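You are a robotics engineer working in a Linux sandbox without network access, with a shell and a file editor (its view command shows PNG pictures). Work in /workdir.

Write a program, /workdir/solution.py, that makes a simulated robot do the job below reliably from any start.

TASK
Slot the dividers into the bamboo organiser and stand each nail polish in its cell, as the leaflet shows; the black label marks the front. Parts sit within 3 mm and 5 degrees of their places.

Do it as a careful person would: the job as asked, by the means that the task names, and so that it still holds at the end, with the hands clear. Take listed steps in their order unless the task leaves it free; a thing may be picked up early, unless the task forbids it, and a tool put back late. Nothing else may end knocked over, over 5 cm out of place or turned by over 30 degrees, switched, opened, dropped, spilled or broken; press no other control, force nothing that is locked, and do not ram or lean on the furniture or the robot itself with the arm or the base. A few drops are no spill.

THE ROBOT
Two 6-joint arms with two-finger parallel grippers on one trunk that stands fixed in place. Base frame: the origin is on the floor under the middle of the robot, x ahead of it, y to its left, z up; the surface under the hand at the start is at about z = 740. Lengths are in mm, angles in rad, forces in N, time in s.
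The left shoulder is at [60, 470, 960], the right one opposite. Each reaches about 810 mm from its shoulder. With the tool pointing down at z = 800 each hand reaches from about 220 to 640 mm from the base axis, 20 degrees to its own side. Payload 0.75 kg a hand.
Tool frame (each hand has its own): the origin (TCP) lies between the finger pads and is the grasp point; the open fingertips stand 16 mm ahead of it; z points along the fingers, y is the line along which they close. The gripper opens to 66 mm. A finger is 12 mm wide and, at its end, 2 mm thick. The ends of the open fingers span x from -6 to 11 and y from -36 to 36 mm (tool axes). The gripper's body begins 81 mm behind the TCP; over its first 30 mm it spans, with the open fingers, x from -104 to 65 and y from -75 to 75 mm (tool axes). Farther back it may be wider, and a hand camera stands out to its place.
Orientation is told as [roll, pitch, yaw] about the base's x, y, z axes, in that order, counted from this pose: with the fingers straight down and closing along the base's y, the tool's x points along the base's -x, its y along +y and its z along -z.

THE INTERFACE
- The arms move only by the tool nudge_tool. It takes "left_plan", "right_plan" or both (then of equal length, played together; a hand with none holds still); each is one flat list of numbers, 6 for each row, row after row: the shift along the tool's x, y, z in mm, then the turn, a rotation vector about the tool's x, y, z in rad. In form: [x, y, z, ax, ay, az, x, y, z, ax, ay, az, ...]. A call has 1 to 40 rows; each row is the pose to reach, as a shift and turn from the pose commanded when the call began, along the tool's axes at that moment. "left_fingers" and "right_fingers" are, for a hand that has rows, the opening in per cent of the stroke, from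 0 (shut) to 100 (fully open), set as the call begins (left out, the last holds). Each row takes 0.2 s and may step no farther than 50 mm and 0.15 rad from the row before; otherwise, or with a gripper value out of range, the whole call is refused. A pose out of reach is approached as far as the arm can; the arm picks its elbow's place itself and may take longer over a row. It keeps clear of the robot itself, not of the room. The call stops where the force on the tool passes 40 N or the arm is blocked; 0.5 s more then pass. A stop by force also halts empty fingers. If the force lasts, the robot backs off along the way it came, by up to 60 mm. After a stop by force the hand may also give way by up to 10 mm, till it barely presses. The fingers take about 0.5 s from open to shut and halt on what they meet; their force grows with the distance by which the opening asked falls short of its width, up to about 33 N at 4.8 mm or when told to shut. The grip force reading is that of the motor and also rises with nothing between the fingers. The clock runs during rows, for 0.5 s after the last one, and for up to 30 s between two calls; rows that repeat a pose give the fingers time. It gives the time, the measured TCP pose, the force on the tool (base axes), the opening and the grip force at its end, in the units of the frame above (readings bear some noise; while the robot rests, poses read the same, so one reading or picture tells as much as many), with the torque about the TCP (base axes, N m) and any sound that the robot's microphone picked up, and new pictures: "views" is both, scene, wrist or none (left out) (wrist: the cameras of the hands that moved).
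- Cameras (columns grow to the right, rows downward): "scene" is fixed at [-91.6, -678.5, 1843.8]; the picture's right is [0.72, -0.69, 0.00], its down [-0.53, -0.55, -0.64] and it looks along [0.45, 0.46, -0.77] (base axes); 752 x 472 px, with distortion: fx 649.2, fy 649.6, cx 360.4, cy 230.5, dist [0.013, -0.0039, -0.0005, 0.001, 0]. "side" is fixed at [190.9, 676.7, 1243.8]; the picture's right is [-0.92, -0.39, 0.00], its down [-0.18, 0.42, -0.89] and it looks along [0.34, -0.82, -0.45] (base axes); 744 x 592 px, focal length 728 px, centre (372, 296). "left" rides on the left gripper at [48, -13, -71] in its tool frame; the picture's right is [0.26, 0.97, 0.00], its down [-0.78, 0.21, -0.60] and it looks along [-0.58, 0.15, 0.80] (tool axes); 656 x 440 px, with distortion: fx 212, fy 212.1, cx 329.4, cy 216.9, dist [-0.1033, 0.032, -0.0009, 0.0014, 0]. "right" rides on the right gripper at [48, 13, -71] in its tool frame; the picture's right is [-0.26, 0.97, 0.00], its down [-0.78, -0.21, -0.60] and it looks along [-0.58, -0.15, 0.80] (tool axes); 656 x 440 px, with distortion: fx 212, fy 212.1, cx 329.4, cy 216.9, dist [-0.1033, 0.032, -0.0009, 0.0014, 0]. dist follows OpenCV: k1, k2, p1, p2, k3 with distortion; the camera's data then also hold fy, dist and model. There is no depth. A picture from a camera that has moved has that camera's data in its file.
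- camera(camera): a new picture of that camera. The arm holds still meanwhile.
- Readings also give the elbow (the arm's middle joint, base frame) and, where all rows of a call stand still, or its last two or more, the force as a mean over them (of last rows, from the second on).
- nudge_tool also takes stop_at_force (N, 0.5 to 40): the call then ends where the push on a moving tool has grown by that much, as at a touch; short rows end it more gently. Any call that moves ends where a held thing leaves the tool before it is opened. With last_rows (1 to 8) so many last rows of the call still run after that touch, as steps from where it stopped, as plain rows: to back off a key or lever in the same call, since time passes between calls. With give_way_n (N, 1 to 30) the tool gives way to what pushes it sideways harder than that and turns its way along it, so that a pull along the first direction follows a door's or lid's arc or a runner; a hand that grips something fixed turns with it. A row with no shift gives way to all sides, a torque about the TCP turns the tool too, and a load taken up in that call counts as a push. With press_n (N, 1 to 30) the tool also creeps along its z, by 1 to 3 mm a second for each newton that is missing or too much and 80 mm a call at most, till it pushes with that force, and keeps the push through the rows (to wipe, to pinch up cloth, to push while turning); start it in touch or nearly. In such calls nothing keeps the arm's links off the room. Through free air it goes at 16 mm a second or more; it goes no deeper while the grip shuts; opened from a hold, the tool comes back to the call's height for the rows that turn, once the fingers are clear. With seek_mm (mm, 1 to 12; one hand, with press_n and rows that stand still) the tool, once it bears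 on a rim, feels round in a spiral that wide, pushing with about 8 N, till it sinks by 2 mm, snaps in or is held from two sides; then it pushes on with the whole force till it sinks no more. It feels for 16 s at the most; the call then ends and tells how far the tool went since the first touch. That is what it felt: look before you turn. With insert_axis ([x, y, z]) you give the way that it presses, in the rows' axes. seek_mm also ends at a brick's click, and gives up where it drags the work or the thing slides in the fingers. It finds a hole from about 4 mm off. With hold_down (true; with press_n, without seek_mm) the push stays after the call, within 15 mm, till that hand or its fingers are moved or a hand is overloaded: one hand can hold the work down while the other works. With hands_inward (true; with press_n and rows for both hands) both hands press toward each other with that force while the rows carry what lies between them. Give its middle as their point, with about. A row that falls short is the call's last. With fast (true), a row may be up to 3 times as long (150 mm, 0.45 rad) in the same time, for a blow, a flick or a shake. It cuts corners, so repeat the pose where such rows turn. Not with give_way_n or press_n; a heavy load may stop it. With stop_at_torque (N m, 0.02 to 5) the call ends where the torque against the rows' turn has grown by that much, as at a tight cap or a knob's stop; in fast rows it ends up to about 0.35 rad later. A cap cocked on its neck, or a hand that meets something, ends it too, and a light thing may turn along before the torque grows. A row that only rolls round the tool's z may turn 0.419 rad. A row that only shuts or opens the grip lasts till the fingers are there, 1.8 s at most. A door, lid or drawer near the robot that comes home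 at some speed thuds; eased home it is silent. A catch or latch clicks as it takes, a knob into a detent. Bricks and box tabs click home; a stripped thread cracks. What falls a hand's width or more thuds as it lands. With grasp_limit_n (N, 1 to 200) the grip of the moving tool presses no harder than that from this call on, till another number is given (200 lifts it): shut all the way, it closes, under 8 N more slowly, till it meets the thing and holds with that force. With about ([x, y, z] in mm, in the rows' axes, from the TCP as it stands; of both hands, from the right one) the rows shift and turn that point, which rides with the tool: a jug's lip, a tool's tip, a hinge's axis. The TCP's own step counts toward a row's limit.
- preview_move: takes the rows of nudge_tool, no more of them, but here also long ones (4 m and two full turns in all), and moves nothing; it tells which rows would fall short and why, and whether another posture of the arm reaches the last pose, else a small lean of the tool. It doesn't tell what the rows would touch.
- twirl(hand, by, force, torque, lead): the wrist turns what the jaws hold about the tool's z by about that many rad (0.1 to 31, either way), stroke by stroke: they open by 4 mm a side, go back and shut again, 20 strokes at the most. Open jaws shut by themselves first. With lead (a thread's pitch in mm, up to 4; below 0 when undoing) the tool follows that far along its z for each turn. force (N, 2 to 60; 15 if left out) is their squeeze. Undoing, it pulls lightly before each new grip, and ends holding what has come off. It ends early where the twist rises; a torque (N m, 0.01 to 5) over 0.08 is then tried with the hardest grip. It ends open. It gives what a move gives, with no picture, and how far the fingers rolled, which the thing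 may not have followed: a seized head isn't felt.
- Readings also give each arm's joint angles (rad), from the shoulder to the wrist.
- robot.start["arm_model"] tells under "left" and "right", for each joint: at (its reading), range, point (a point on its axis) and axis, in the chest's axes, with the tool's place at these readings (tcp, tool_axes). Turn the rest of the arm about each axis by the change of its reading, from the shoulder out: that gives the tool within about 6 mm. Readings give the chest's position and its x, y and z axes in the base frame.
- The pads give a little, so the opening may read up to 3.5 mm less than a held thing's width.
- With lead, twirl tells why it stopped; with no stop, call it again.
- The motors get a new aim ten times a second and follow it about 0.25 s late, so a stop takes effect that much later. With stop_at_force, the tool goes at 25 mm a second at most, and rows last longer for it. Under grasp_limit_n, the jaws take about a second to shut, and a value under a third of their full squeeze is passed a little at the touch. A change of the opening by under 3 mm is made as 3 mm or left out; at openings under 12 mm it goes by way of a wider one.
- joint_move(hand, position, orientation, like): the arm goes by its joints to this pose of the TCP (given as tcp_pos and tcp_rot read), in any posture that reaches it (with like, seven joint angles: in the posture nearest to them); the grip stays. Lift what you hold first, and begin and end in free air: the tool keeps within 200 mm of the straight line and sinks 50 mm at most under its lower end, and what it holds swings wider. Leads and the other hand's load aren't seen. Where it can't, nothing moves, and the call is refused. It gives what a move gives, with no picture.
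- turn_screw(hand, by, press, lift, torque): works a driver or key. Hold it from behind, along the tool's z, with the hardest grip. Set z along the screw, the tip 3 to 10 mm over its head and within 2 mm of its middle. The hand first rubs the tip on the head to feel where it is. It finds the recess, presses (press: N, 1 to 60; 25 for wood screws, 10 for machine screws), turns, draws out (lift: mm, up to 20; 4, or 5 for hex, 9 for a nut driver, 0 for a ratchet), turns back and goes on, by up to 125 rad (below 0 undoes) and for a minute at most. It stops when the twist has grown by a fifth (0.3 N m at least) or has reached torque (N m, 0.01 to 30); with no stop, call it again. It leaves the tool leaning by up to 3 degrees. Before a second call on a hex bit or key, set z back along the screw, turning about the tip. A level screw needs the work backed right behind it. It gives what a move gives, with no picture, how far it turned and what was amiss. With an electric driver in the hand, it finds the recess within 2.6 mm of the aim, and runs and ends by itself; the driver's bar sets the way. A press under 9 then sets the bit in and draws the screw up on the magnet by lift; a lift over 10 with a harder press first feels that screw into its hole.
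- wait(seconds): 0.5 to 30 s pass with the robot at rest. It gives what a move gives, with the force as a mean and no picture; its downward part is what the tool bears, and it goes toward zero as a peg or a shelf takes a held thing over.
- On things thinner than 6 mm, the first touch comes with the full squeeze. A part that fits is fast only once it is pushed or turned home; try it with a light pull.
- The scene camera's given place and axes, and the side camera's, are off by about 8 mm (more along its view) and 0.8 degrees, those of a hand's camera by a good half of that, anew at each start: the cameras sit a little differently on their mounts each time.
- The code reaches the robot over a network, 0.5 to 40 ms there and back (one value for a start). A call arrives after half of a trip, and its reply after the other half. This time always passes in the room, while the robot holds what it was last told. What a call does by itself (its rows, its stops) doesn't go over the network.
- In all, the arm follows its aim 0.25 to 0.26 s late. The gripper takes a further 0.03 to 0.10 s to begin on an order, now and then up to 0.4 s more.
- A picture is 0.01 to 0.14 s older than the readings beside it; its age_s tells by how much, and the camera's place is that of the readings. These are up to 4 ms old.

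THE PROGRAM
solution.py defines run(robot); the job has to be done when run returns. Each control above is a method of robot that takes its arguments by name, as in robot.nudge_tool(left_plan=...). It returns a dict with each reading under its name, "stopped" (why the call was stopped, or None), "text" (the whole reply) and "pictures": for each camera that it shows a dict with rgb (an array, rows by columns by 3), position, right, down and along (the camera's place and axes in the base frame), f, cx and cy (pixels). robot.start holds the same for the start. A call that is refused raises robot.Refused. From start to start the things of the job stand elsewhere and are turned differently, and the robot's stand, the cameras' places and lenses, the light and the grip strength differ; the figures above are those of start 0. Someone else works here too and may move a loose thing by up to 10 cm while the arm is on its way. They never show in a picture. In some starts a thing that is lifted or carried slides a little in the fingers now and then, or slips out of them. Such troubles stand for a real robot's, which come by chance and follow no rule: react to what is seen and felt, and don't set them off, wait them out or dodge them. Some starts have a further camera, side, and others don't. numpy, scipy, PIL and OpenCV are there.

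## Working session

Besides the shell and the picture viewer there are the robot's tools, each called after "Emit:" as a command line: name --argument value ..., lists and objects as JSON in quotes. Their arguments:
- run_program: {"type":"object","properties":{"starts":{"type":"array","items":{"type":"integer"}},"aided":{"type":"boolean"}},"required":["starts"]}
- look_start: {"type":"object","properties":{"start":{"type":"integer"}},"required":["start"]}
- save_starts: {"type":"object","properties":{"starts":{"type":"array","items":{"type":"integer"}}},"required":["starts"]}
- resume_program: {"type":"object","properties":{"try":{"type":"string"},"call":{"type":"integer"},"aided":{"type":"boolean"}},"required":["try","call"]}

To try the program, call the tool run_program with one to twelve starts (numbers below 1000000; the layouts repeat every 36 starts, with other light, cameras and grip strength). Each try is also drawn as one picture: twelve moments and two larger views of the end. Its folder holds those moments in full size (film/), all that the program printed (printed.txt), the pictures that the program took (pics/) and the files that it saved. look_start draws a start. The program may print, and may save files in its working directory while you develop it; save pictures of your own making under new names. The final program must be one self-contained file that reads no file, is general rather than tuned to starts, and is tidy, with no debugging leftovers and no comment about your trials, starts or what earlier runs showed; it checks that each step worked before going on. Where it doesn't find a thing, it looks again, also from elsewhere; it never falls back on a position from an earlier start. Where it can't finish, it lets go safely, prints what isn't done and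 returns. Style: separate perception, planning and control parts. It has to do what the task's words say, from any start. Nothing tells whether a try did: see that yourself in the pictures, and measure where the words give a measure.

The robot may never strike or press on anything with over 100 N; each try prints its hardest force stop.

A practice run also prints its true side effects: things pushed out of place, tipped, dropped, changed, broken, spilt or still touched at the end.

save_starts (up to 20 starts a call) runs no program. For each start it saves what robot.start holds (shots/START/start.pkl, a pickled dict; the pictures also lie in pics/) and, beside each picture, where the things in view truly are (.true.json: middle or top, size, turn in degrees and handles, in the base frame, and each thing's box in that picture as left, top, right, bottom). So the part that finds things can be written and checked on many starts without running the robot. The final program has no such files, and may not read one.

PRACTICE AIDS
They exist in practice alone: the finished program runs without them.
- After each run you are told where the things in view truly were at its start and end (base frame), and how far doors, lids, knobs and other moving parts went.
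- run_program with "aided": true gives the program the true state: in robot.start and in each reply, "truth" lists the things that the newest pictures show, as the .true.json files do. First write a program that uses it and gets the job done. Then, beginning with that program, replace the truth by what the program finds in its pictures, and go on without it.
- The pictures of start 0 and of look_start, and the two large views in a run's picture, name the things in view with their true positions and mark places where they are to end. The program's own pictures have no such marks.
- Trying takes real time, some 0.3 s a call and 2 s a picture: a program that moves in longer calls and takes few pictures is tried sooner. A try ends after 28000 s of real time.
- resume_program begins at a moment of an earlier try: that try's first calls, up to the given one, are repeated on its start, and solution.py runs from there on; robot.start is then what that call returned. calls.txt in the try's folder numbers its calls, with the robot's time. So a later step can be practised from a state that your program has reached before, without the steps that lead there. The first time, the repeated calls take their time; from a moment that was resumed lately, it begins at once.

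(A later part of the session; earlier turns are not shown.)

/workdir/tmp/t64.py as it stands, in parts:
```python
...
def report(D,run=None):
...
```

View /workdir/tmp/z.png

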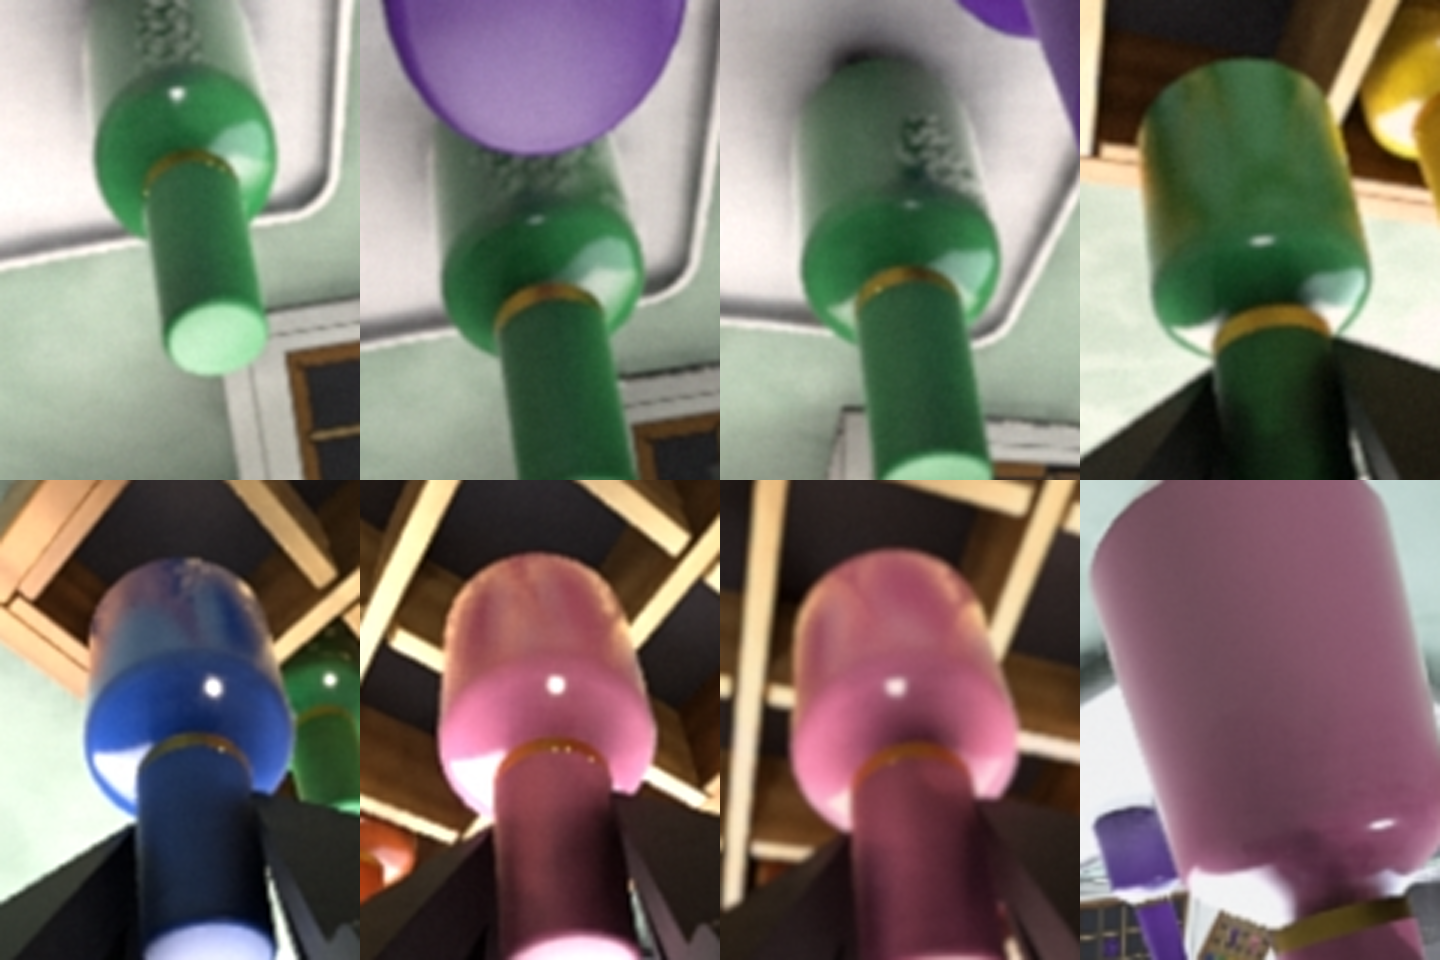

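Emit:
run_program --starts '[240,241,242,243,244,245,246,247,248,249,250,251]'

```text
start 240: the program ran to its end; ended at 740 s after 431 calls; force stops 0; side effects: none; picture: runs/053_start240/film.png
truly, at the start (base frame, mm): long divider middle [555.0, 394.0, 765.0], turned -3.0 degrees; long divider middle [552.0, 328.0, 765.0], turned -3.0 degrees; long divider middle [548.0, 263.0, 765.0], turned -3.0 degrees; short divider middle [556.0, 427.0, 765.0], turned -3.0 degrees; short divider middle [553.0, 361.0, 765.0], turned -3.0 degrees; short divider middle [550.0, 295.0, 765.0], turned -3.0 degrees; short divider middle [547.0, 230.0, 765.0], turned -3.0 degrees; nail polish bottle middle [592.0, -287.0, 784.0], turned -90.0 degrees; nail polish bottle middle [528.0, -213.0, 784.0], turned -90.0 degrees; nail polish bottle middle [464.0, -287.0, 784.0], turned -90.0 degrees; nail polish bottle middle [656.0, -213.0, 784.0], turned -90.0 degrees; nail polish bottle middle [464.0, -213.0, 784.0], turned -90.0 degrees; nail polish bottle middle [528.0, -287.0, 784.0], turned -90.0 degrees; nail polish bottle middle [592.0, -213.0, 784.0], turned -90.0 degrees; bamboo organiser middle [540.0, 10.0, 763.0], turned -90.0 degrees; divider tray middle [552.0, 328.0, 749.0], turned -93.0 degrees
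truly, at the end (base frame, mm): long divider middle [484.0, 8.0, 766.0], turned -90.0 degrees; long divider middle [535.0, 8.0, 766.0], turned -90.0 degrees; long divider middle [586.0, 8.0, 766.0], turned -90.0 degrees; short divider middle [536.0, -68.0, 766.0], turned 0.0 degrees; short divider middle [536.0, -17.0, 766.0], turned 0.0 degrees; short divider middle [535.0, 34.0, 766.0], turned 0.0 degrees; short divider middle [534.0, 85.0, 766.0], turned 0.0 degrees; nail polish bottle middle [610.0, 111.0, 785.0], turned -89.0 degrees; nail polish bottle middle [612.0, 60.0, 785.0], turned -89.0 degrees; nail polish bottle middle [612.0, 9.0, 785.0], turned -89.0 degrees; nail polish bottle middle [611.0, -42.0, 785.0], turned -84.0 degrees; nail polish bottle middle [612.0, -93.0, 785.0], turned -89.0 degrees; nail polish bottle middle [510.0, 60.0, 785.0], turned -88.0 degrees; nail polish bottle middle [509.0, -43.0, 785.0], turned -90.0 degrees; divider tray middle [552.0, 328.0, 749.0], turned -93.0 degrees; white tray middle [560.0, -250.0, 745.0], turned -90.0 degrees

start 241: the program ran to its end; ended at 842 s after 480 calls; force stops 0; side effects: none; picture: runs/053_start241/film.png
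truly, at the start (base frame, mm): long divider middle [595.0, 371.0, 765.0], turned 4.0 degrees; long divider middle [600.0, 305.0, 765.0], turned 4.0 degrees; long divider middle [605.0, 239.0, 765.0], turned 4.0 degrees; short divider middle [593.0, 404.0, 765.0], turned 4.0 degrees; short divider middle [598.0, 338.0, 765.0], turned 4.0 degrees; short divider middle [602.0, 272.0, 765.0], turned 4.0 degrees; short divider middle [607.0, 207.0, 765.0], turned 4.0 degrees; nail polish bottle middle [642.0, -287.0, 784.0], turned -90.0 degrees; nail polish bottle middle [578.0, -213.0, 784.0], turned -90.0 degrees; nail polish bottle middle [514.0, -287.0, 784.0], turned -90.0 degrees; nail polish bottle middle [706.0, -213.0, 784.0], turned -90.0 degrees; nail polish bottle middle [514.0, -213.0, 784.0], turned -90.0 degrees; nail polish bottle middle [578.0, -287.0, 784.0], turned -90.0 degrees; nail polish bottle middle [642.0, -213.0, 784.0], turned -90.0 degrees
truly, at the end (base frame, mm): long divider middle [532.0, 6.0, 766.0], turned -90.0 degrees; long divider middle [583.0, 6.0, 766.0], turned -90.0 degrees; long divider middle [634.0, 7.0, 766.0], turned -90.0 degrees; short divider middle [584.0, -70.0, 766.0], turned 0.0 degrees; short divider middle [583.0, -20.0, 766.0], turned 0.0 degrees; short divider middle [582.0, 32.0, 766.0], turned 0.0 degrees; short divider middle [583.0, 83.0, 766.0], turned 0.0 degrees; nail polish bottle middle [657.0, 109.0, 785.0], turned -89.0 degrees; nail polish bottle middle [659.0, 58.0, 785.0], turned -89.0 degrees; nail polish bottle middle [660.0, 6.0, 785.0], turned -90.0 degrees; nail polish bottle middle [660.0, -44.0, 785.0], turned -90.0 degrees; nail polish bottle middle [660.0, -95.0, 785.0], turned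 -90.0 degrees; nail polish bottle middle [557.0, 57.0, 785.0], turned -90.0 degrees; nail polish bottle middle [559.0, -44.0, 785.0], turned -89.0 degrees; divider tray middle [600.0, 306.0, 749.0], turned -86.0 degrees; white tray middle [610.0, -250.0, 745.0], turned -90.0 degrees

start 242: the program ran to its end; ended at 907 s after 521 calls; force stops 0; side effects: none; picture: runs/053_start242/film.png
truly, at the start (base frame, mm): long divider middle [548.0, 223.0, 765.0], turned 2.0 degrees; long divider middle [550.0, 157.0, 765.0], turned 2.0 degrees; long divider middle [553.0, 91.0, 765.0], turned 2.0 degrees; short divider middle [546.0, 256.0, 765.0], turned 2.0 degrees; short divider middle [549.0, 190.0, 765.0], turned 2.0 degrees; short divider middle [551.0, 124.0, 765.0], turned 2.0 degrees; short divider middle [554.0, 58.0, 765.0], turned 2.0 degrees; nail polish bottle middle [592.0, -437.0, 784.0], turned -90.0 degrees; nail polish bottle middle [528.0, -363.0, 784.0], turned -90.0 degrees; nail polish bottle middle [464.0, -437.0, 784.0], turned -90.0 degrees; nail polish bottle middle [656.0, -363.0, 784.0], turned -90.0 degrees; nail polish bottle middle [464.0, -363.0, 784.0], turned -90.0 degrees; nail polish bottle middle [528.0, -437.0, 784.0], turned -90.0 degrees; nail polish bottle middle [592.0, -363.0, 784.0], turned -90.0 degrees; divider tray middle [550.0, 157.0, 749.0], turned -88.0 degrees; bamboo organiser middle [540.0, -140.0, 763.0], turned -90.0 degrees
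truly, at the end (base frame, mm): long divider middle [484.0, -141.0, 766.0], turned -89.0 degrees; long divider middle [535.0, -140.0, 766.0], turned -90.0 degrees; long divider middle [586.0, -140.0, 766.0], turned -90.0 degrees; short divider middle [536.0, -216.0, 766.0], turned 1.0 degrees; short divider middle [535.0, -165.0, 766.0], turned 1.0 degrees; short divider middle [535.0, -114.0, 766.0], turned 1.0 degrees; short divider middle [534.0, -64.0, 766.0], turned 1.0 degrees; nail polish bottle middle [610.0, -38.0, 785.0], turned -91.0 degrees; nail polish bottle middle [610.0, -88.0, 785.0], turned -90.0 degrees; nail polish bottle middle [612.0, -139.0, 785.0], turned -90.0 degrees; nail polish bottle middle [611.0, -189.0, 785.0], turned -89.0 degrees; nail polish bottle middle [613.0, -240.0, 785.0], turned -91.0 degrees; nail polish bottle middle [509.0, -89.0, 785.0], turned -90.0 degrees; nail polish bottle middle [509.0, -190.0, 785.0], turned -89.0 degrees; white tray middle [560.0, -400.0, 745.0], turned -90.0 degrees; bamboo organiser middle [535.0, -140.0, 763.0], turned -89.0 degrees

start 243: the program ran to its end; ended at 799 s after 467 calls; force stops 0; side effects: none; picture: runs/053_start243/film.png
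truly, at the start (base frame, mm): long divider middle [566.0, 373.0, 765.0], turned 2.0 degrees; long divider middle [568.0, 307.0, 765.0], turned 2.0 degrees; long divider middle [571.0, 241.0, 765.0], turned 2.0 degrees; short divider middle [564.0, 406.0, 765.0], turned 2.0 degrees; short divider middle [567.0, 340.0, 765.0], turned 2.0 degrees; short divider middle [570.0, 274.0, 765.0], turned 2.0 degrees; short divider middle [572.0, 208.0, 765.0], turned 2.0 degrees; nail polish bottle middle [592.0, -287.0, 784.0], turned -90.0 degrees; nail polish bottle middle [528.0, -213.0, 784.0], turned -90.0 degrees; nail polish bottle middle [464.0, -287.0, 784.0], turned -90.0 degrees; nail polish bottle middle [656.0, -213.0, 784.0], turned -90.0 degrees; nail polish bottle middle [464.0, -213.0, 784.0], turned -90.0 degrees; nail polish bottle middle [528.0, -287.0, 784.0], turned -90.0 degrees; nail polish bottle middle [592.0, -213.0, 784.0], turned -90.0 degrees; bamboo organiser middle [540.0, 10.0, 763.0], turned -90.0 degrees; white tray middle [560.0, -250.0, 745.0], turned -90.0 degrees
truly, at the end (base frame, mm): long divider middle [484.0, 6.0, 766.0], turned -90.0 degrees; long divider middle [535.0, 6.0, 766.0], turned -90.0 degrees; long divider middle [586.0, 6.0, 766.0], turned -90.0 degrees; short divider middle [536.0, -71.0, 766.0], turned 0.0 degrees; short divider middle [536.0, -19.0, 766.0], turned 0.0 degrees; short divider middle [536.0, 32.0, 766.0], turned 0.0 degrees; short divider middle [535.0, 83.0, 766.0], turned 0.0 degrees; nail polish bottle middle [611.0, 108.0, 785.0], turned -89.0 degrees; nail polish bottle middle [612.0, 58.0, 785.0], turned -90.0 degrees; nail polish bottle middle [612.0, 6.0, 785.0], turned -90.0 degrees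; nail polish bottle middle [611.0, -45.0, 785.0], turned -92.0 degrees; nail polish bottle middle [612.0, -96.0, 785.0], turned -89.0 degrees; nail polish bottle middle [510.0, 58.0, 785.0], turned -90.0 degrees; nail polish bottle middle [510.0, -44.0, 785.0], turned -89.0 degrees; divider tray middle [568.0, 308.0, 749.0], turned -88.0 degrees; white tray middle [560.0, -250.0, 745.0], turned -90.0 degrees

start 244: the program ran to its end; ended at 758 s after 435 calls; force stops 0; side effects: none; picture: runs/053_start244/film.png
truly, at the start (base frame, mm): long divider middle [613.0, 370.0, 765.0], turned -4.0 degrees; long divider middle [609.0, 304.0, 765.0], turned -4.0 degrees; long divider middle [605.0, 238.0, 765.0], turned -4.0 degrees; short divider middle [615.0, 403.0, 765.0], turned -4.0 degrees; short divider middle [611.0, 337.0, 765.0], turned -4.0 degrees; short divider middle [607.0, 271.0, 765.0], turned -4.0 degrees; short divider middle [603.0, 205.0, 765.0], turned -4.0 degrees; nail polish bottle middle [642.0, -287.0, 784.0], turned -90.0 degrees; nail polish bottle middle [578.0, -213.0, 784.0], turned -90.0 degrees; nail polish bottle middle [514.0, -287.0, 784.0], turned -90.0 degrees; nail polish bottle middle [706.0, -213.0, 784.0], turned -90.0 degrees; nail polish bottle middle [514.0, -213.0, 784.0], turned -90.0 degrees; nail polish bottle middle [578.0, -287.0, 784.0], turned -90.0 degrees; nail polish bottle middle [642.0, -213.0, 784.0], turned -90.0 degrees; divider tray middle [609.0, 304.0, 749.0], turned -94.0 degrees; bamboo organiser middle [590.0, 10.0, 763.0], turned -90.0 degrees
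truly, at the end (base frame, mm): long divider middle [536.0, 8.0, 766.0], turned -90.0 degrees; long divider middle [587.0, 8.0, 766.0], turned -90.0 degrees; long divider middle [638.0, 8.0, 766.0], turned -90.0 degrees; short divider middle [588.0, -69.0, 766.0], turned 0.0 degrees; short divider middle [587.0, -18.0, 766.0], turned 1.0 degrees; short divider middle [586.0, 33.0, 766.0], turned 0.0 degrees; short divider middle [586.0, 85.0, 766.0], turned 0.0 degrees; nail polish bottle middle [663.0, 110.0, 785.0], turned -90.0 degrees; nail polish bottle middle [663.0, 59.0, 785.0], turned -90.0 degrees; nail polish bottle middle [664.0, 9.0, 785.0], turned -90.0 degrees; nail polish bottle middle [663.0, -43.0, 785.0], turned -89.0 degrees; nail polish bottle middle [664.0, -93.0, 785.0], turned -90.0 degrees; nail polish bottle middle [561.0, 59.0, 785.0], turned -90.0 degrees; nail polish bottle middle [563.0, -42.0, 785.0], turned -91.0 degrees; divider tray middle [609.0, 305.0, 749.0], turned -94.0 degrees; white tray middle [610.0, -250.0, 745.0], turned -90.0 degrees

start 245: the program ran to its end; ended at 740 s after 435 calls; force stops 0; side effects: none; picture: runs/053_start245/film.png
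truly, at the start (base frame, mm): long divider middle [565.0, 321.0, 765.0], turned 0.0 degrees; long divider middle [565.0, 255.0, 765.0], turned 0.0 degrees; long divider middle [565.0, 189.0, 765.0], turned 0.0 degrees; short divider middle [565.0, 354.0, 765.0], turned 0.0 degrees; short divider middle [565.0, 288.0, 765.0], turned 0.0 degrees; short divider middle [565.0, 222.0, 765.0], turned 0.0 degrees; short divider middle [565.0, 156.0, 765.0], turned 0.0 degrees; nail polish bottle middle [592.0, -337.0, 784.0], turned -90.0 degrees; nail polish bottle middle [528.0, -263.0, 784.0], turned -90.0 degrees; nail polish bottle middle [464.0, -337.0, 784.0], turned -90.0 degrees; nail polish bottle middle [656.0, -263.0, 784.0], turned -90.0 degrees; nail polish bottle middle [464.0, -263.0, 784.0], turned -90.0 degrees; nail polish bottle middle [528.0, -337.0, 784.0], turned -90.0 degrees; nail polish bottle middle [592.0, -263.0, 784.0], turned -90.0 degrees; bamboo organiser middle [540.0, -40.0, 763.0], turned -90.0 degrees; white tray middle [560.0, -300.0, 745.0], turned -90.0 degrees
truly, at the end (base frame, mm): long divider middle [485.0, -40.0, 766.0], turned -90.0 degrees; long divider middle [536.0, -40.0, 766.0], turned -90.0 degrees; long divider middle [587.0, -40.0, 766.0], turned -90.0 degrees; short divider middle [536.0, -117.0, 766.0], turned 0.0 degrees; short divider middle [536.0, -65.0, 766.0], turned 0.0 degrees; short divider middle [536.0, -14.0, 766.0], turned 0.0 degrees; short divider middle [536.0, 37.0, 766.0], turned 0.0 degrees; nail polish bottle middle [613.0, 61.0, 785.0], turned -90.0 degrees; nail polish bottle middle [612.0, 10.0, 785.0], turned -88.0 degrees; nail polish bottle middle [612.0, -39.0, 785.0], turned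 -90.0 degrees; nail polish bottle middle [612.0, -90.0, 785.0], turned -90.0 degrees; nail polish bottle middle [613.0, -142.0, 785.0], turned -85.0 degrees; nail polish bottle middle [510.0, 11.0, 785.0], turned -95.0 degrees; nail polish bottle middle [511.0, -91.0, 785.0], turned -90.0 degrees; white tray middle [560.0, -300.0, 745.0], turned -90.0 degrees; divider tray middle [565.0, 256.0, 749.0], turned -90.0 degrees

start 246: the program ran to its end; ended at 775 s after 462 calls; force stops 0; side effects: none; picture: runs/053_start246/film.png
truly, at the start (base frame, mm): long divider middle [567.0, 423.0, 765.0], turned -5.0 degrees; long divider middle [562.0, 357.0, 765.0], turned -5.0 degrees; long divider middle [556.0, 292.0, 765.0], turned -5.0 degrees; short divider middle [570.0, 456.0, 765.0], turned -5.0 degrees; short divider middle [564.0, 390.0, 765.0], turned -5.0 degrees; short divider middle [559.0, 325.0, 765.0], turned -5.0 degrees; short divider middle [553.0, 259.0, 765.0], turned -5.0 degrees; nail polish bottle middle [592.0, -237.0, 784.0], turned -90.0 degrees; nail polish bottle middle [528.0, -163.0, 784.0], turned -90.0 degrees; nail polish bottle middle [464.0, -237.0, 784.0], turned -90.0 degrees; nail polish bottle middle [656.0, -163.0, 784.0], turned -90.0 degrees; nail polish bottle middle [464.0, -163.0, 784.0], turned -90.0 degrees; nail polish bottle middle [528.0, -237.0, 784.0], turned -90.0 degrees; nail polish bottle middle [592.0, -163.0, 784.0], turned -90.0 degrees; bamboo organiser middle [540.0, 60.0, 763.0], turned -90.0 degrees; white tray middle [560.0, -200.0, 745.0], turned -90.0 degrees
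truly, at the end (base frame, mm): long divider middle [484.0, 58.0, 766.0], turned -89.0 degrees; long divider middle [535.0, 59.0, 766.0], turned -89.0 degrees; long divider middle [586.0, 59.0, 766.0], turned -89.0 degrees; short divider middle [536.0, -18.0, 766.0], turned 1.0 degrees; short divider middle [536.0, 34.0, 766.0], turned 1.0 degrees; short divider middle [534.0, 85.0, 766.0], turned 1.0 degrees; short divider middle [534.0, 136.0, 766.0], turned 1.0 degrees; nail polish bottle middle [609.0, 162.0, 785.0], turned -89.0 degrees; nail polish bottle middle [611.0, 111.0, 785.0], turned -90.0 degrees; nail polish bottle middle [612.0, 61.0, 785.0], turned -89.0 degrees; nail polish bottle middle [613.0, 10.0, 785.0], turned -89.0 degrees; nail polish bottle middle [613.0, -41.0, 785.0], turned -89.0 degrees; nail polish bottle middle [509.0, 111.0, 785.0], turned -90.0 degrees; nail polish bottle middle [511.0, 8.0, 785.0], turned -89.0 degrees; divider tray middle [561.0, 356.0, 749.0], turned -95.0 degrees; white tray middle [560.0, -200.0, 745.0], turned -90.0 degrees

start 247: the program ran to its end; ended at 825 s after 486 calls; force stops 0; side effects: none; picture: runs/053_start247/film.png
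truly, at the start (base frame, mm): long divider middle [569.0, 244.0, 765.0], turned -3.0 degrees; long divider middle [565.0, 178.0, 765.0], turned -3.0 degrees; long divider middle [561.0, 113.0, 765.0], turned -3.0 degrees; short divider middle [570.0, 277.0, 765.0], turned -3.0 degrees; short divider middle [567.0, 211.0, 765.0], turned -3.0 degrees; short divider middle [563.0, 145.0, 765.0], turned -3.0 degrees; short divider middle [559.0, 80.0, 765.0], turned -3.0 degrees; nail polish bottle middle [592.0, -437.0, 784.0], turned -90.0 degrees; nail polish bottle middle [528.0, -363.0, 784.0], turned -90.0 degrees; nail polish bottle middle [464.0, -437.0, 784.0], turned -90.0 degrees; nail polish bottle middle [656.0, -363.0, 784.0], turned -90.0 degrees; nail polish bottle middle [464.0, -363.0, 784.0], turned -90.0 degrees; nail polish bottle middle [528.0, -437.0, 784.0], turned -90.0 degrees; nail polish bottle middle [592.0, -363.0, 784.0], turned -90.0 degrees; white tray middle [560.0, -400.0, 745.0], turned -90.0 degrees; bamboo organiser middle [540.0, -140.0, 763.0], turned -90.0 degrees
truly, at the end (base frame, mm): long divider middle [485.0, -140.0, 766.0], turned -90.0 degrees; long divider middle [536.0, -139.0, 766.0], turned -90.0 degrees; long divider middle [587.0, -139.0, 766.0], turned -90.0 degrees; short divider middle [536.0, -216.0, 766.0], turned 0.0 degrees; short divider middle [537.0, -165.0, 766.0], turned 0.0 degrees; short divider middle [536.0, -114.0, 766.0], turned 0.0 degrees; short divider middle [536.0, -63.0, 766.0], turned 0.0 degrees; nail polish bottle middle [612.0, -36.0, 785.0], turned -90.0 degrees; nail polish bottle middle [612.0, -88.0, 785.0], turned -91.0 degrees; nail polish bottle middle [613.0, -138.0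, 785.0], turned -90.0 degrees; nail polish bottle middle [614.0, -189.0, 785.0], turned -92.0 degrees; nail polish bottle middle [614.0, -241.0, 785.0], turned -85.0 degrees; nail polish bottle middle [510.0, -88.0, 785.0], turned -87.0 degrees; nail polish bottle middle [512.0, -191.0, 785.0], turned -91.0 degrees; white tray middle [560.0, -400.0, 745.0], turned -90.0 degrees; divider tray middle [565.0, 179.0, 749.0], turned -93.0 degrees

start 248: the program ran to its end; ended at 776 s after 447 calls; force stops 0; side effects: none; picture: runs/053_start248/film.png
truly, at the start (base frame, mm): long divider middle [559.0, 348.0, 765.0], turned 1.0 degrees; long divider middle [560.0, 283.0, 765.0], turned 1.0 degrees; long divider middle [562.0, 217.0, 765.0], turned 1.0 degrees; short divider middle [558.0, 381.0, 765.0], turned 1.0 degrees; short divider middle [559.0, 316.0, 765.0], turned 1.0 degrees; short divider middle [561.0, 250.0, 765.0], turned 1.0 degrees; short divider middle [562.0, 184.0, 765.0], turned 1.0 degrees; nail polish bottle middle [592.0, -337.0, 784.0], turned -90.0 degrees; nail polish bottle middle [528.0, -263.0, 784.0], turned -90.0 degrees; nail polish bottle middle [464.0, -337.0, 784.0], turned -90.0 degrees; nail polish bottle middle [656.0, -263.0, 784.0], turned -90.0 degrees; nail polish bottle middle [464.0, -263.0, 784.0], turned -90.0 degrees; nail polish bottle middle [528.0, -337.0, 784.0], turned -90.0 degrees; nail polish bottle middle [592.0, -263.0, 784.0], turned -90.0 degrees; divider tray middle [560.0, 283.0, 749.0], turned -89.0 degrees; bamboo organiser middle [540.0, -40.0, 763.0], turned -90.0 degrees
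truly, at the end (base frame, mm): long divider middle [483.0, -40.0, 766.0], turned -90.0 degrees; long divider middle [534.0, -39.0, 766.0], turned -90.0 degrees; long divider middle [585.0, -40.0, 766.0], turned -90.0 degrees; short divider middle [534.0, -116.0, 766.0], turned 0.0 degrees; short divider middle [534.0, -65.0, 766.0], turned 0.0 degrees; short divider middle [534.0, -14.0, 766.0], turned 0.0 degrees; short divider middle [534.0, 37.0, 766.0], turned 0.0 degrees; nail polish bottle middle [610.0, 61.0, 785.0], turned -89.0 degrees; nail polish bottle middle [611.0, 12.0, 785.0], turned -89.0 degrees; nail polish bottle middle [611.0, -40.0, 785.0], turned -89.0 degrees; nail polish bottle middle [610.0, -91.0, 785.0], turned -89.0 degrees; nail polish bottle middle [610.0, -141.0, 785.0], turned -89.0 degrees; nail polish bottle middle [509.0, 11.0, 785.0], turned -90.0 degrees; nail polish bottle middle [508.0, -90.0, 785.0], turned -89.0 degrees; divider tray middle [560.0, 283.0, 749.0], turned -89.0 degrees; white tray middle [560.0, -300.0, 745.0], turned -90.0 degrees

start 249: the program ran to its end; ended at 781 s after 458 calls; force stops 0; side effects: none; picture: runs/053_start249/film.png
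truly, at the start (base frame, mm): long divider middle [564.0, 387.0, 765.0], turned 1.0 degrees; long divider middle [564.0, 321.0, 765.0], turned 1.0 degrees; long divider middle [565.0, 255.0, 765.0], turned 1.0 degrees; short divider middle [563.0, 420.0, 765.0], turned 1.0 degrees; short divider middle [564.0, 354.0, 765.0], turned 1.0 degrees; short divider middle [565.0, 288.0, 765.0], turned 1.0 degrees; short divider middle [565.0, 222.0, 765.0], turned 1.0 degrees; nail polish bottle middle [592.0, -287.0, 784.0], turned -90.0 degrees; nail polish bottle middle [528.0, -213.0, 784.0], turned -90.0 degrees; nail polish bottle middle [464.0, -287.0, 784.0], turned -90.0 degrees; nail polish bottle middle [656.0, -213.0, 784.0], turned -90.0 degrees; nail polish bottle middle [464.0, -213.0, 784.0], turned -90.0 degrees; nail polish bottle middle [528.0, -287.0, 784.0], turned -90.0 degrees; nail polish bottle middle [592.0, -213.0, 784.0], turned -90.0 degrees; divider tray middle [564.0, 321.0, 749.0], turned -89.0 degrees; bamboo organiser middle [540.0, 10.0, 763.0], turned -90.0 degrees
truly, at the end (base frame, mm): long divider middle [484.0, 6.0, 766.0], turned -90.0 degrees; long divider middle [535.0, 6.0, 766.0], turned -90.0 degrees; long divider middle [586.0, 6.0, 766.0], turned -90.0 degrees; short divider middle [535.0, -70.0, 766.0], turned 0.0 degrees; short divider middle [535.0, -19.0, 766.0], turned 0.0 degrees; short divider middle [535.0, 32.0, 766.0], turned 0.0 degrees; short divider middle [534.0, 83.0, 766.0], turned 0.0 degrees; nail polish bottle middle [611.0, 107.0, 785.0], turned -90.0 degrees; nail polish bottle middle [611.0, 58.0, 785.0], turned -89.0 degrees; nail polish bottle middle [611.0, 6.0, 785.0], turned -90.0 degrees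; nail polish bottle middle [611.0, -44.0, 785.0], turned -93.0 degrees; nail polish bottle middle [612.0, -96.0, 785.0], turned -90.0 degrees; nail polish bottle middle [509.0, 58.0, 785.0], turned -91.0 degrees; nail polish bottle middle [509.0, -45.0, 785.0], turned -90.0 degrees; divider tray middle [564.0, 321.0, 749.0], turned -89.0 degrees; white tray middle [560.0, -250.0, 745.0], turned -90.0 degrees

start 250: the program ran to its end; ended at 853 s after 502 calls; force stops 0; side effects: none; picture: runs/053_start250/film.png
truly, at the start (base frame, mm): long divider middle [566.0, 346.0, 765.0], turned 1.0 degrees; long divider middle [566.0, 280.0, 765.0], turned 1.0 degrees; long divider middle [567.0, 214.0, 765.0], turned 1.0 degrees; short divider middle [565.0, 379.0, 765.0], turned 1.0 degrees; short divider middle [566.0, 313.0, 765.0], turned 1.0 degrees; short divider middle [567.0, 247.0, 765.0], turned 1.0 degrees; short divider middle [567.0, 181.0, 765.0], turned 1.0 degrees; nail polish bottle middle [592.0, -337.0, 784.0], turned -90.0 degrees; nail polish bottle middle [528.0, -263.0, 784.0], turned -90.0 degrees; nail polish bottle middle [464.0, -337.0, 784.0], turned -90.0 degrees; nail polish bottle middle [656.0, -263.0, 784.0], turned -90.0 degrees; nail polish bottle middle [464.0, -263.0, 784.0], turned -90.0 degrees; nail polish bottle middle [528.0, -337.0, 784.0], turned -90.0 degrees; nail polish bottle middle [592.0, -263.0, 784.0], turned -90.0 degrees; bamboo organiser middle [540.0, -40.0, 763.0], turned -90.0 degrees; white tray middle [560.0, -300.0, 745.0], turned -90.0 degrees
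truly, at the end (base frame, mm): long divider middle [485.0, -35.0, 766.0], turned -90.0 degrees; long divider middle [536.0, -34.0, 766.0], turned -90.0 degrees; long divider middle [587.0, -34.0, 766.0], turned -90.0 degrees; short divider middle [536.0, -111.0, 766.0], turned 0.0 degrees; short divider middle [536.0, -60.0, 766.0], turned 0.0 degrees; short divider middle [536.0, -9.0, 766.0], turned 0.0 degrees; short divider middle [536.0, 42.0, 766.0], turned 0.0 degrees; nail polish bottle middle [613.0, 66.0, 785.0], turned -91.0 degrees; nail polish bottle middle [613.0, 17.0, 785.0], turned -90.0 degrees; nail polish bottle middle [612.0, -34.0, 785.0], turned -90.0 degrees; nail polish bottle middle [612.0, -86.0, 785.0], turned -92.0 degrees; nail polish bottle middle [613.0, -136.0, 785.0], turned -91.0 degrees; nail polish bottle middle [510.0, 17.0, 785.0], turned -93.0 degrees; nail polish bottle middle [511.0, -84.0, 785.0], turned -90.0 degrees; white tray middle [560.0, -300.0, 745.0], turned -90.0 degrees; divider tray middle [566.0, 281.0, 749.0], turned -89.0 degrees

start 251: the program ran to its end; ended at 791 s after 459 calls; force stops 0; side effects: none; picture: runs/053_start251/film.png
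truly, at the start (base frame, mm): long divider middle [549.0, 425.0, 765.0], turned 2.0 degrees; long divider middle [551.0, 359.0, 765.0], turned 2.0 degrees; long divider middle [552.0, 293.0, 765.0], turned 2.0 degrees; short divider middle [548.0, 458.0, 765.0], turned 2.0 degrees; short divider middle [550.0, 392.0, 765.0], turned 2.0 degrees; short divider middle [551.0, 326.0, 765.0], turned 2.0 degrees; short divider middle [553.0, 260.0, 765.0], turned 2.0 degrees; nail polish bottle middle [592.0, -237.0, 784.0], turned -90.0 degrees; nail polish bottle middle [528.0, -163.0, 784.0], turned -90.0 degrees; nail polish bottle middle [464.0, -237.0, 784.0], turned -90.0 degrees; nail polish bottle middle [656.0, -163.0, 784.0], turned -90.0 degrees; nail polish bottle middle [464.0, -163.0, 784.0], turned -90.0 degrees; nail polish bottle middle [528.0, -237.0, 784.0], turned -90.0 degrees; nail polish bottle middle [592.0, -163.0, 784.0], turned -90.0 degrees; divider tray middle [551.0, 359.0, 749.0], turned -88.0 degrees; bamboo organiser middle [540.0, 60.0, 763.0], turned -90.0 degrees
truly, at the end (base frame, mm): long divider middle [485.0, 59.0, 766.0], turned -90.0 degrees; long divider middle [536.0, 59.0, 766.0], turned -90.0 degrees; long divider middle [587.0, 60.0, 766.0], turned -90.0 degrees; short divider middle [537.0, -17.0, 766.0], turned 1.0 degrees; short divider middle [536.0, 34.0, 766.0], turned 0.0 degrees; short divider middle [536.0, 85.0, 766.0], turned 0.0 degrees; short divider middle [536.0, 136.0, 766.0], turned 0.0 degrees; nail polish bottle middle [611.0, 162.0, 785.0], turned -90.0 degrees; nail polish bottle middle [612.0, 111.0, 785.0], turned -88.0 degrees; nail polish bottle middle [612.0, 60.0, 785.0], turned -90.0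 degrees; nail polish bottle middle [612.0, 10.0, 785.0], turned -90.0 degrees; nail polish bottle middle [612.0, -42.0, 785.0], turned -90.0 degrees; nail polish bottle middle [511.0, 111.0, 785.0], turned -90.0 degrees; nail polish bottle middle [511.0, 9.0, 785.0], turned -90.0 degrees; divider tray middle [551.0, 359.0, 749.0], turned -88.0 degrees; white tray middle [560.0, -200.0, 745.0], turned -90.0 degrees
```

```bash
cd /workdir/tmp && cat > t201.py <<'E'
from t64 import *
report({
240:"484,8 535,8 586,8 536,-68 536,-17 535,34 534,85 610,111 612,60 612,9 611,-42 612,-93 510,60 509,-43",
241:"532,6 583,6 634,7 584,-70 583,-20 582,32 583,83 657,109 659,58 660,6 660,-44 660,-95 557,57 559,-44",
242:"484,-141 535,-140 586,-140 536,-216 535,-165 535,-114 534,-64 610,-38 610,-88 612,-139 611,-189 613,-240 509,-89 509,-190",
243:"484,6 535,6 586,6 536,-71 536,-19 536,32 535,83 611,108 612,58 612,6 611,-45 612,-96 510,58 510,-44",
244:"536,8 587,8 638,8 588,-69 587,-18 586,33 586,85 663,110 663,59 664,9 663,-43 664,-93 561,59 563,-42",
245:"485,-40 536,-40 587,-40 536,-117 536,-65 536,-14 536,37 613,61 612,10 612,-39 612,-90 613,-142 510,11 511,-91",
246:"484,58 535,59 586,59 536,-18 536,34 534,85 534,136 609,162 611,111 612,61 613,10 613,-41 509,111 511,8",
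247:"485,-140 536,-139 587,-139 536,-216 537,-165 536,-114 536,-63 612,-36 612,-88 613,-138 614,-189 614,-241 510,-88 512,-191",
248:"483,-40 534,-39 585,-40 534,-116 534,-65 534,-14 534,37 610,61 611,12 611,-40 610,-91 610,-141 509,11 508,-90",
249:"484,6 535,6 586,6 535,-70 535,-19 535,32 534,83 611,107 611,58 611,6 611,-44 612,-96 509,58 509,-45",
250:"485,-35 536,-34 587,-34 536,-111 536,-60 536,-9 536,42 613,66 613,17 612,-34 612,-86 613,-136 510,17 511,-84",
251:"485,59 536,59 587,60 537,-17 536,34 536,85 536,136 611,162 612,111 612,60 612,10 612,-42 511,111 511,9",
})
E
python t201.py; cd ..; for s in 240 241 242 243 244 245 246 247 248 249 250 251; do echo -n "$s: "; cat runs/053_start$s/printed.txt; ls runs/053_start$s/pics | grep -v json | sed 's/^[0-9]*_//' | sort | uniq -c | tr '\n' ' '; echo; done
```

```text
240 [0.6 0.9 0.4 1.1 0.6 1.3 1.1]
241 [1.6 0.1 1.1 0.1 0.4 0.1 1.4]
242 [0.9 0.9 0.5 1.6 1.2 0.3 1.7]
243 [0.7 0.6 0.5 1.2 0.6 1.  1. ]
244 [0.9 0.6 0.8 1.  0.5 0.4 1.8]
245 [1.2 1.2 1.  1.  0.5 0.5 0.5]
246 [1.1 0.2 1.1 1.2 0.9 1.4 0.9]
247 [1.1 0.4 1.2 1.6 0.9 0.7 1.2]
248 [1.5 0.8 0.7 0.7 0.8 0.7 0.8]
249 [1.6 0.4 0.7 0.7 0.6 0.8 0.6]
250 [2.  0.7 0.5 1.  0.3 0.6 1.5]
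251 [0.9 0.3 0.6 1.4 1.4 1.  0.7]
true [-0.07, 0.15] [0.65, 0.7] [[-0.3, -0.6], [0.0, 0.0], [0.1, 0.1], [-0.4, 0.3], [-0.1, 0.2], [0.1, 0.5], [0.1, 0.6]]
240:      82 left.png      72 right.png       1 scene.png       1 side.png 
241:      86 left.png      77 right.png       1 scene.png       1 side.png 
242:      97 left.png      87 right.png       1 scene.png       1 side.png 
243:      82 left.png      72 right.png       1 scene.png       1 side.png 
244:      82 left.png      72 right.png       1 scene.png       1 side.png 
245:      80 left.png      70 right.png       1 scene.png       1 side.png 
246:      84 left.png      75 right.png       1 scene.png       1 side.png 
247:      90 left.png      80 right.png       1 scene.png       1 side.png 
248:      83 left.png      74 right.png       1 scene.png       1 side.png 
249:      83 left.png      74 right.png       1 scene.png       1 side.png 
250:      86 left.png      78 right.png       1 scene.png       1 side.png 
251:      84 left.png      75 right.png       1 scene.png       1 side.png 
```

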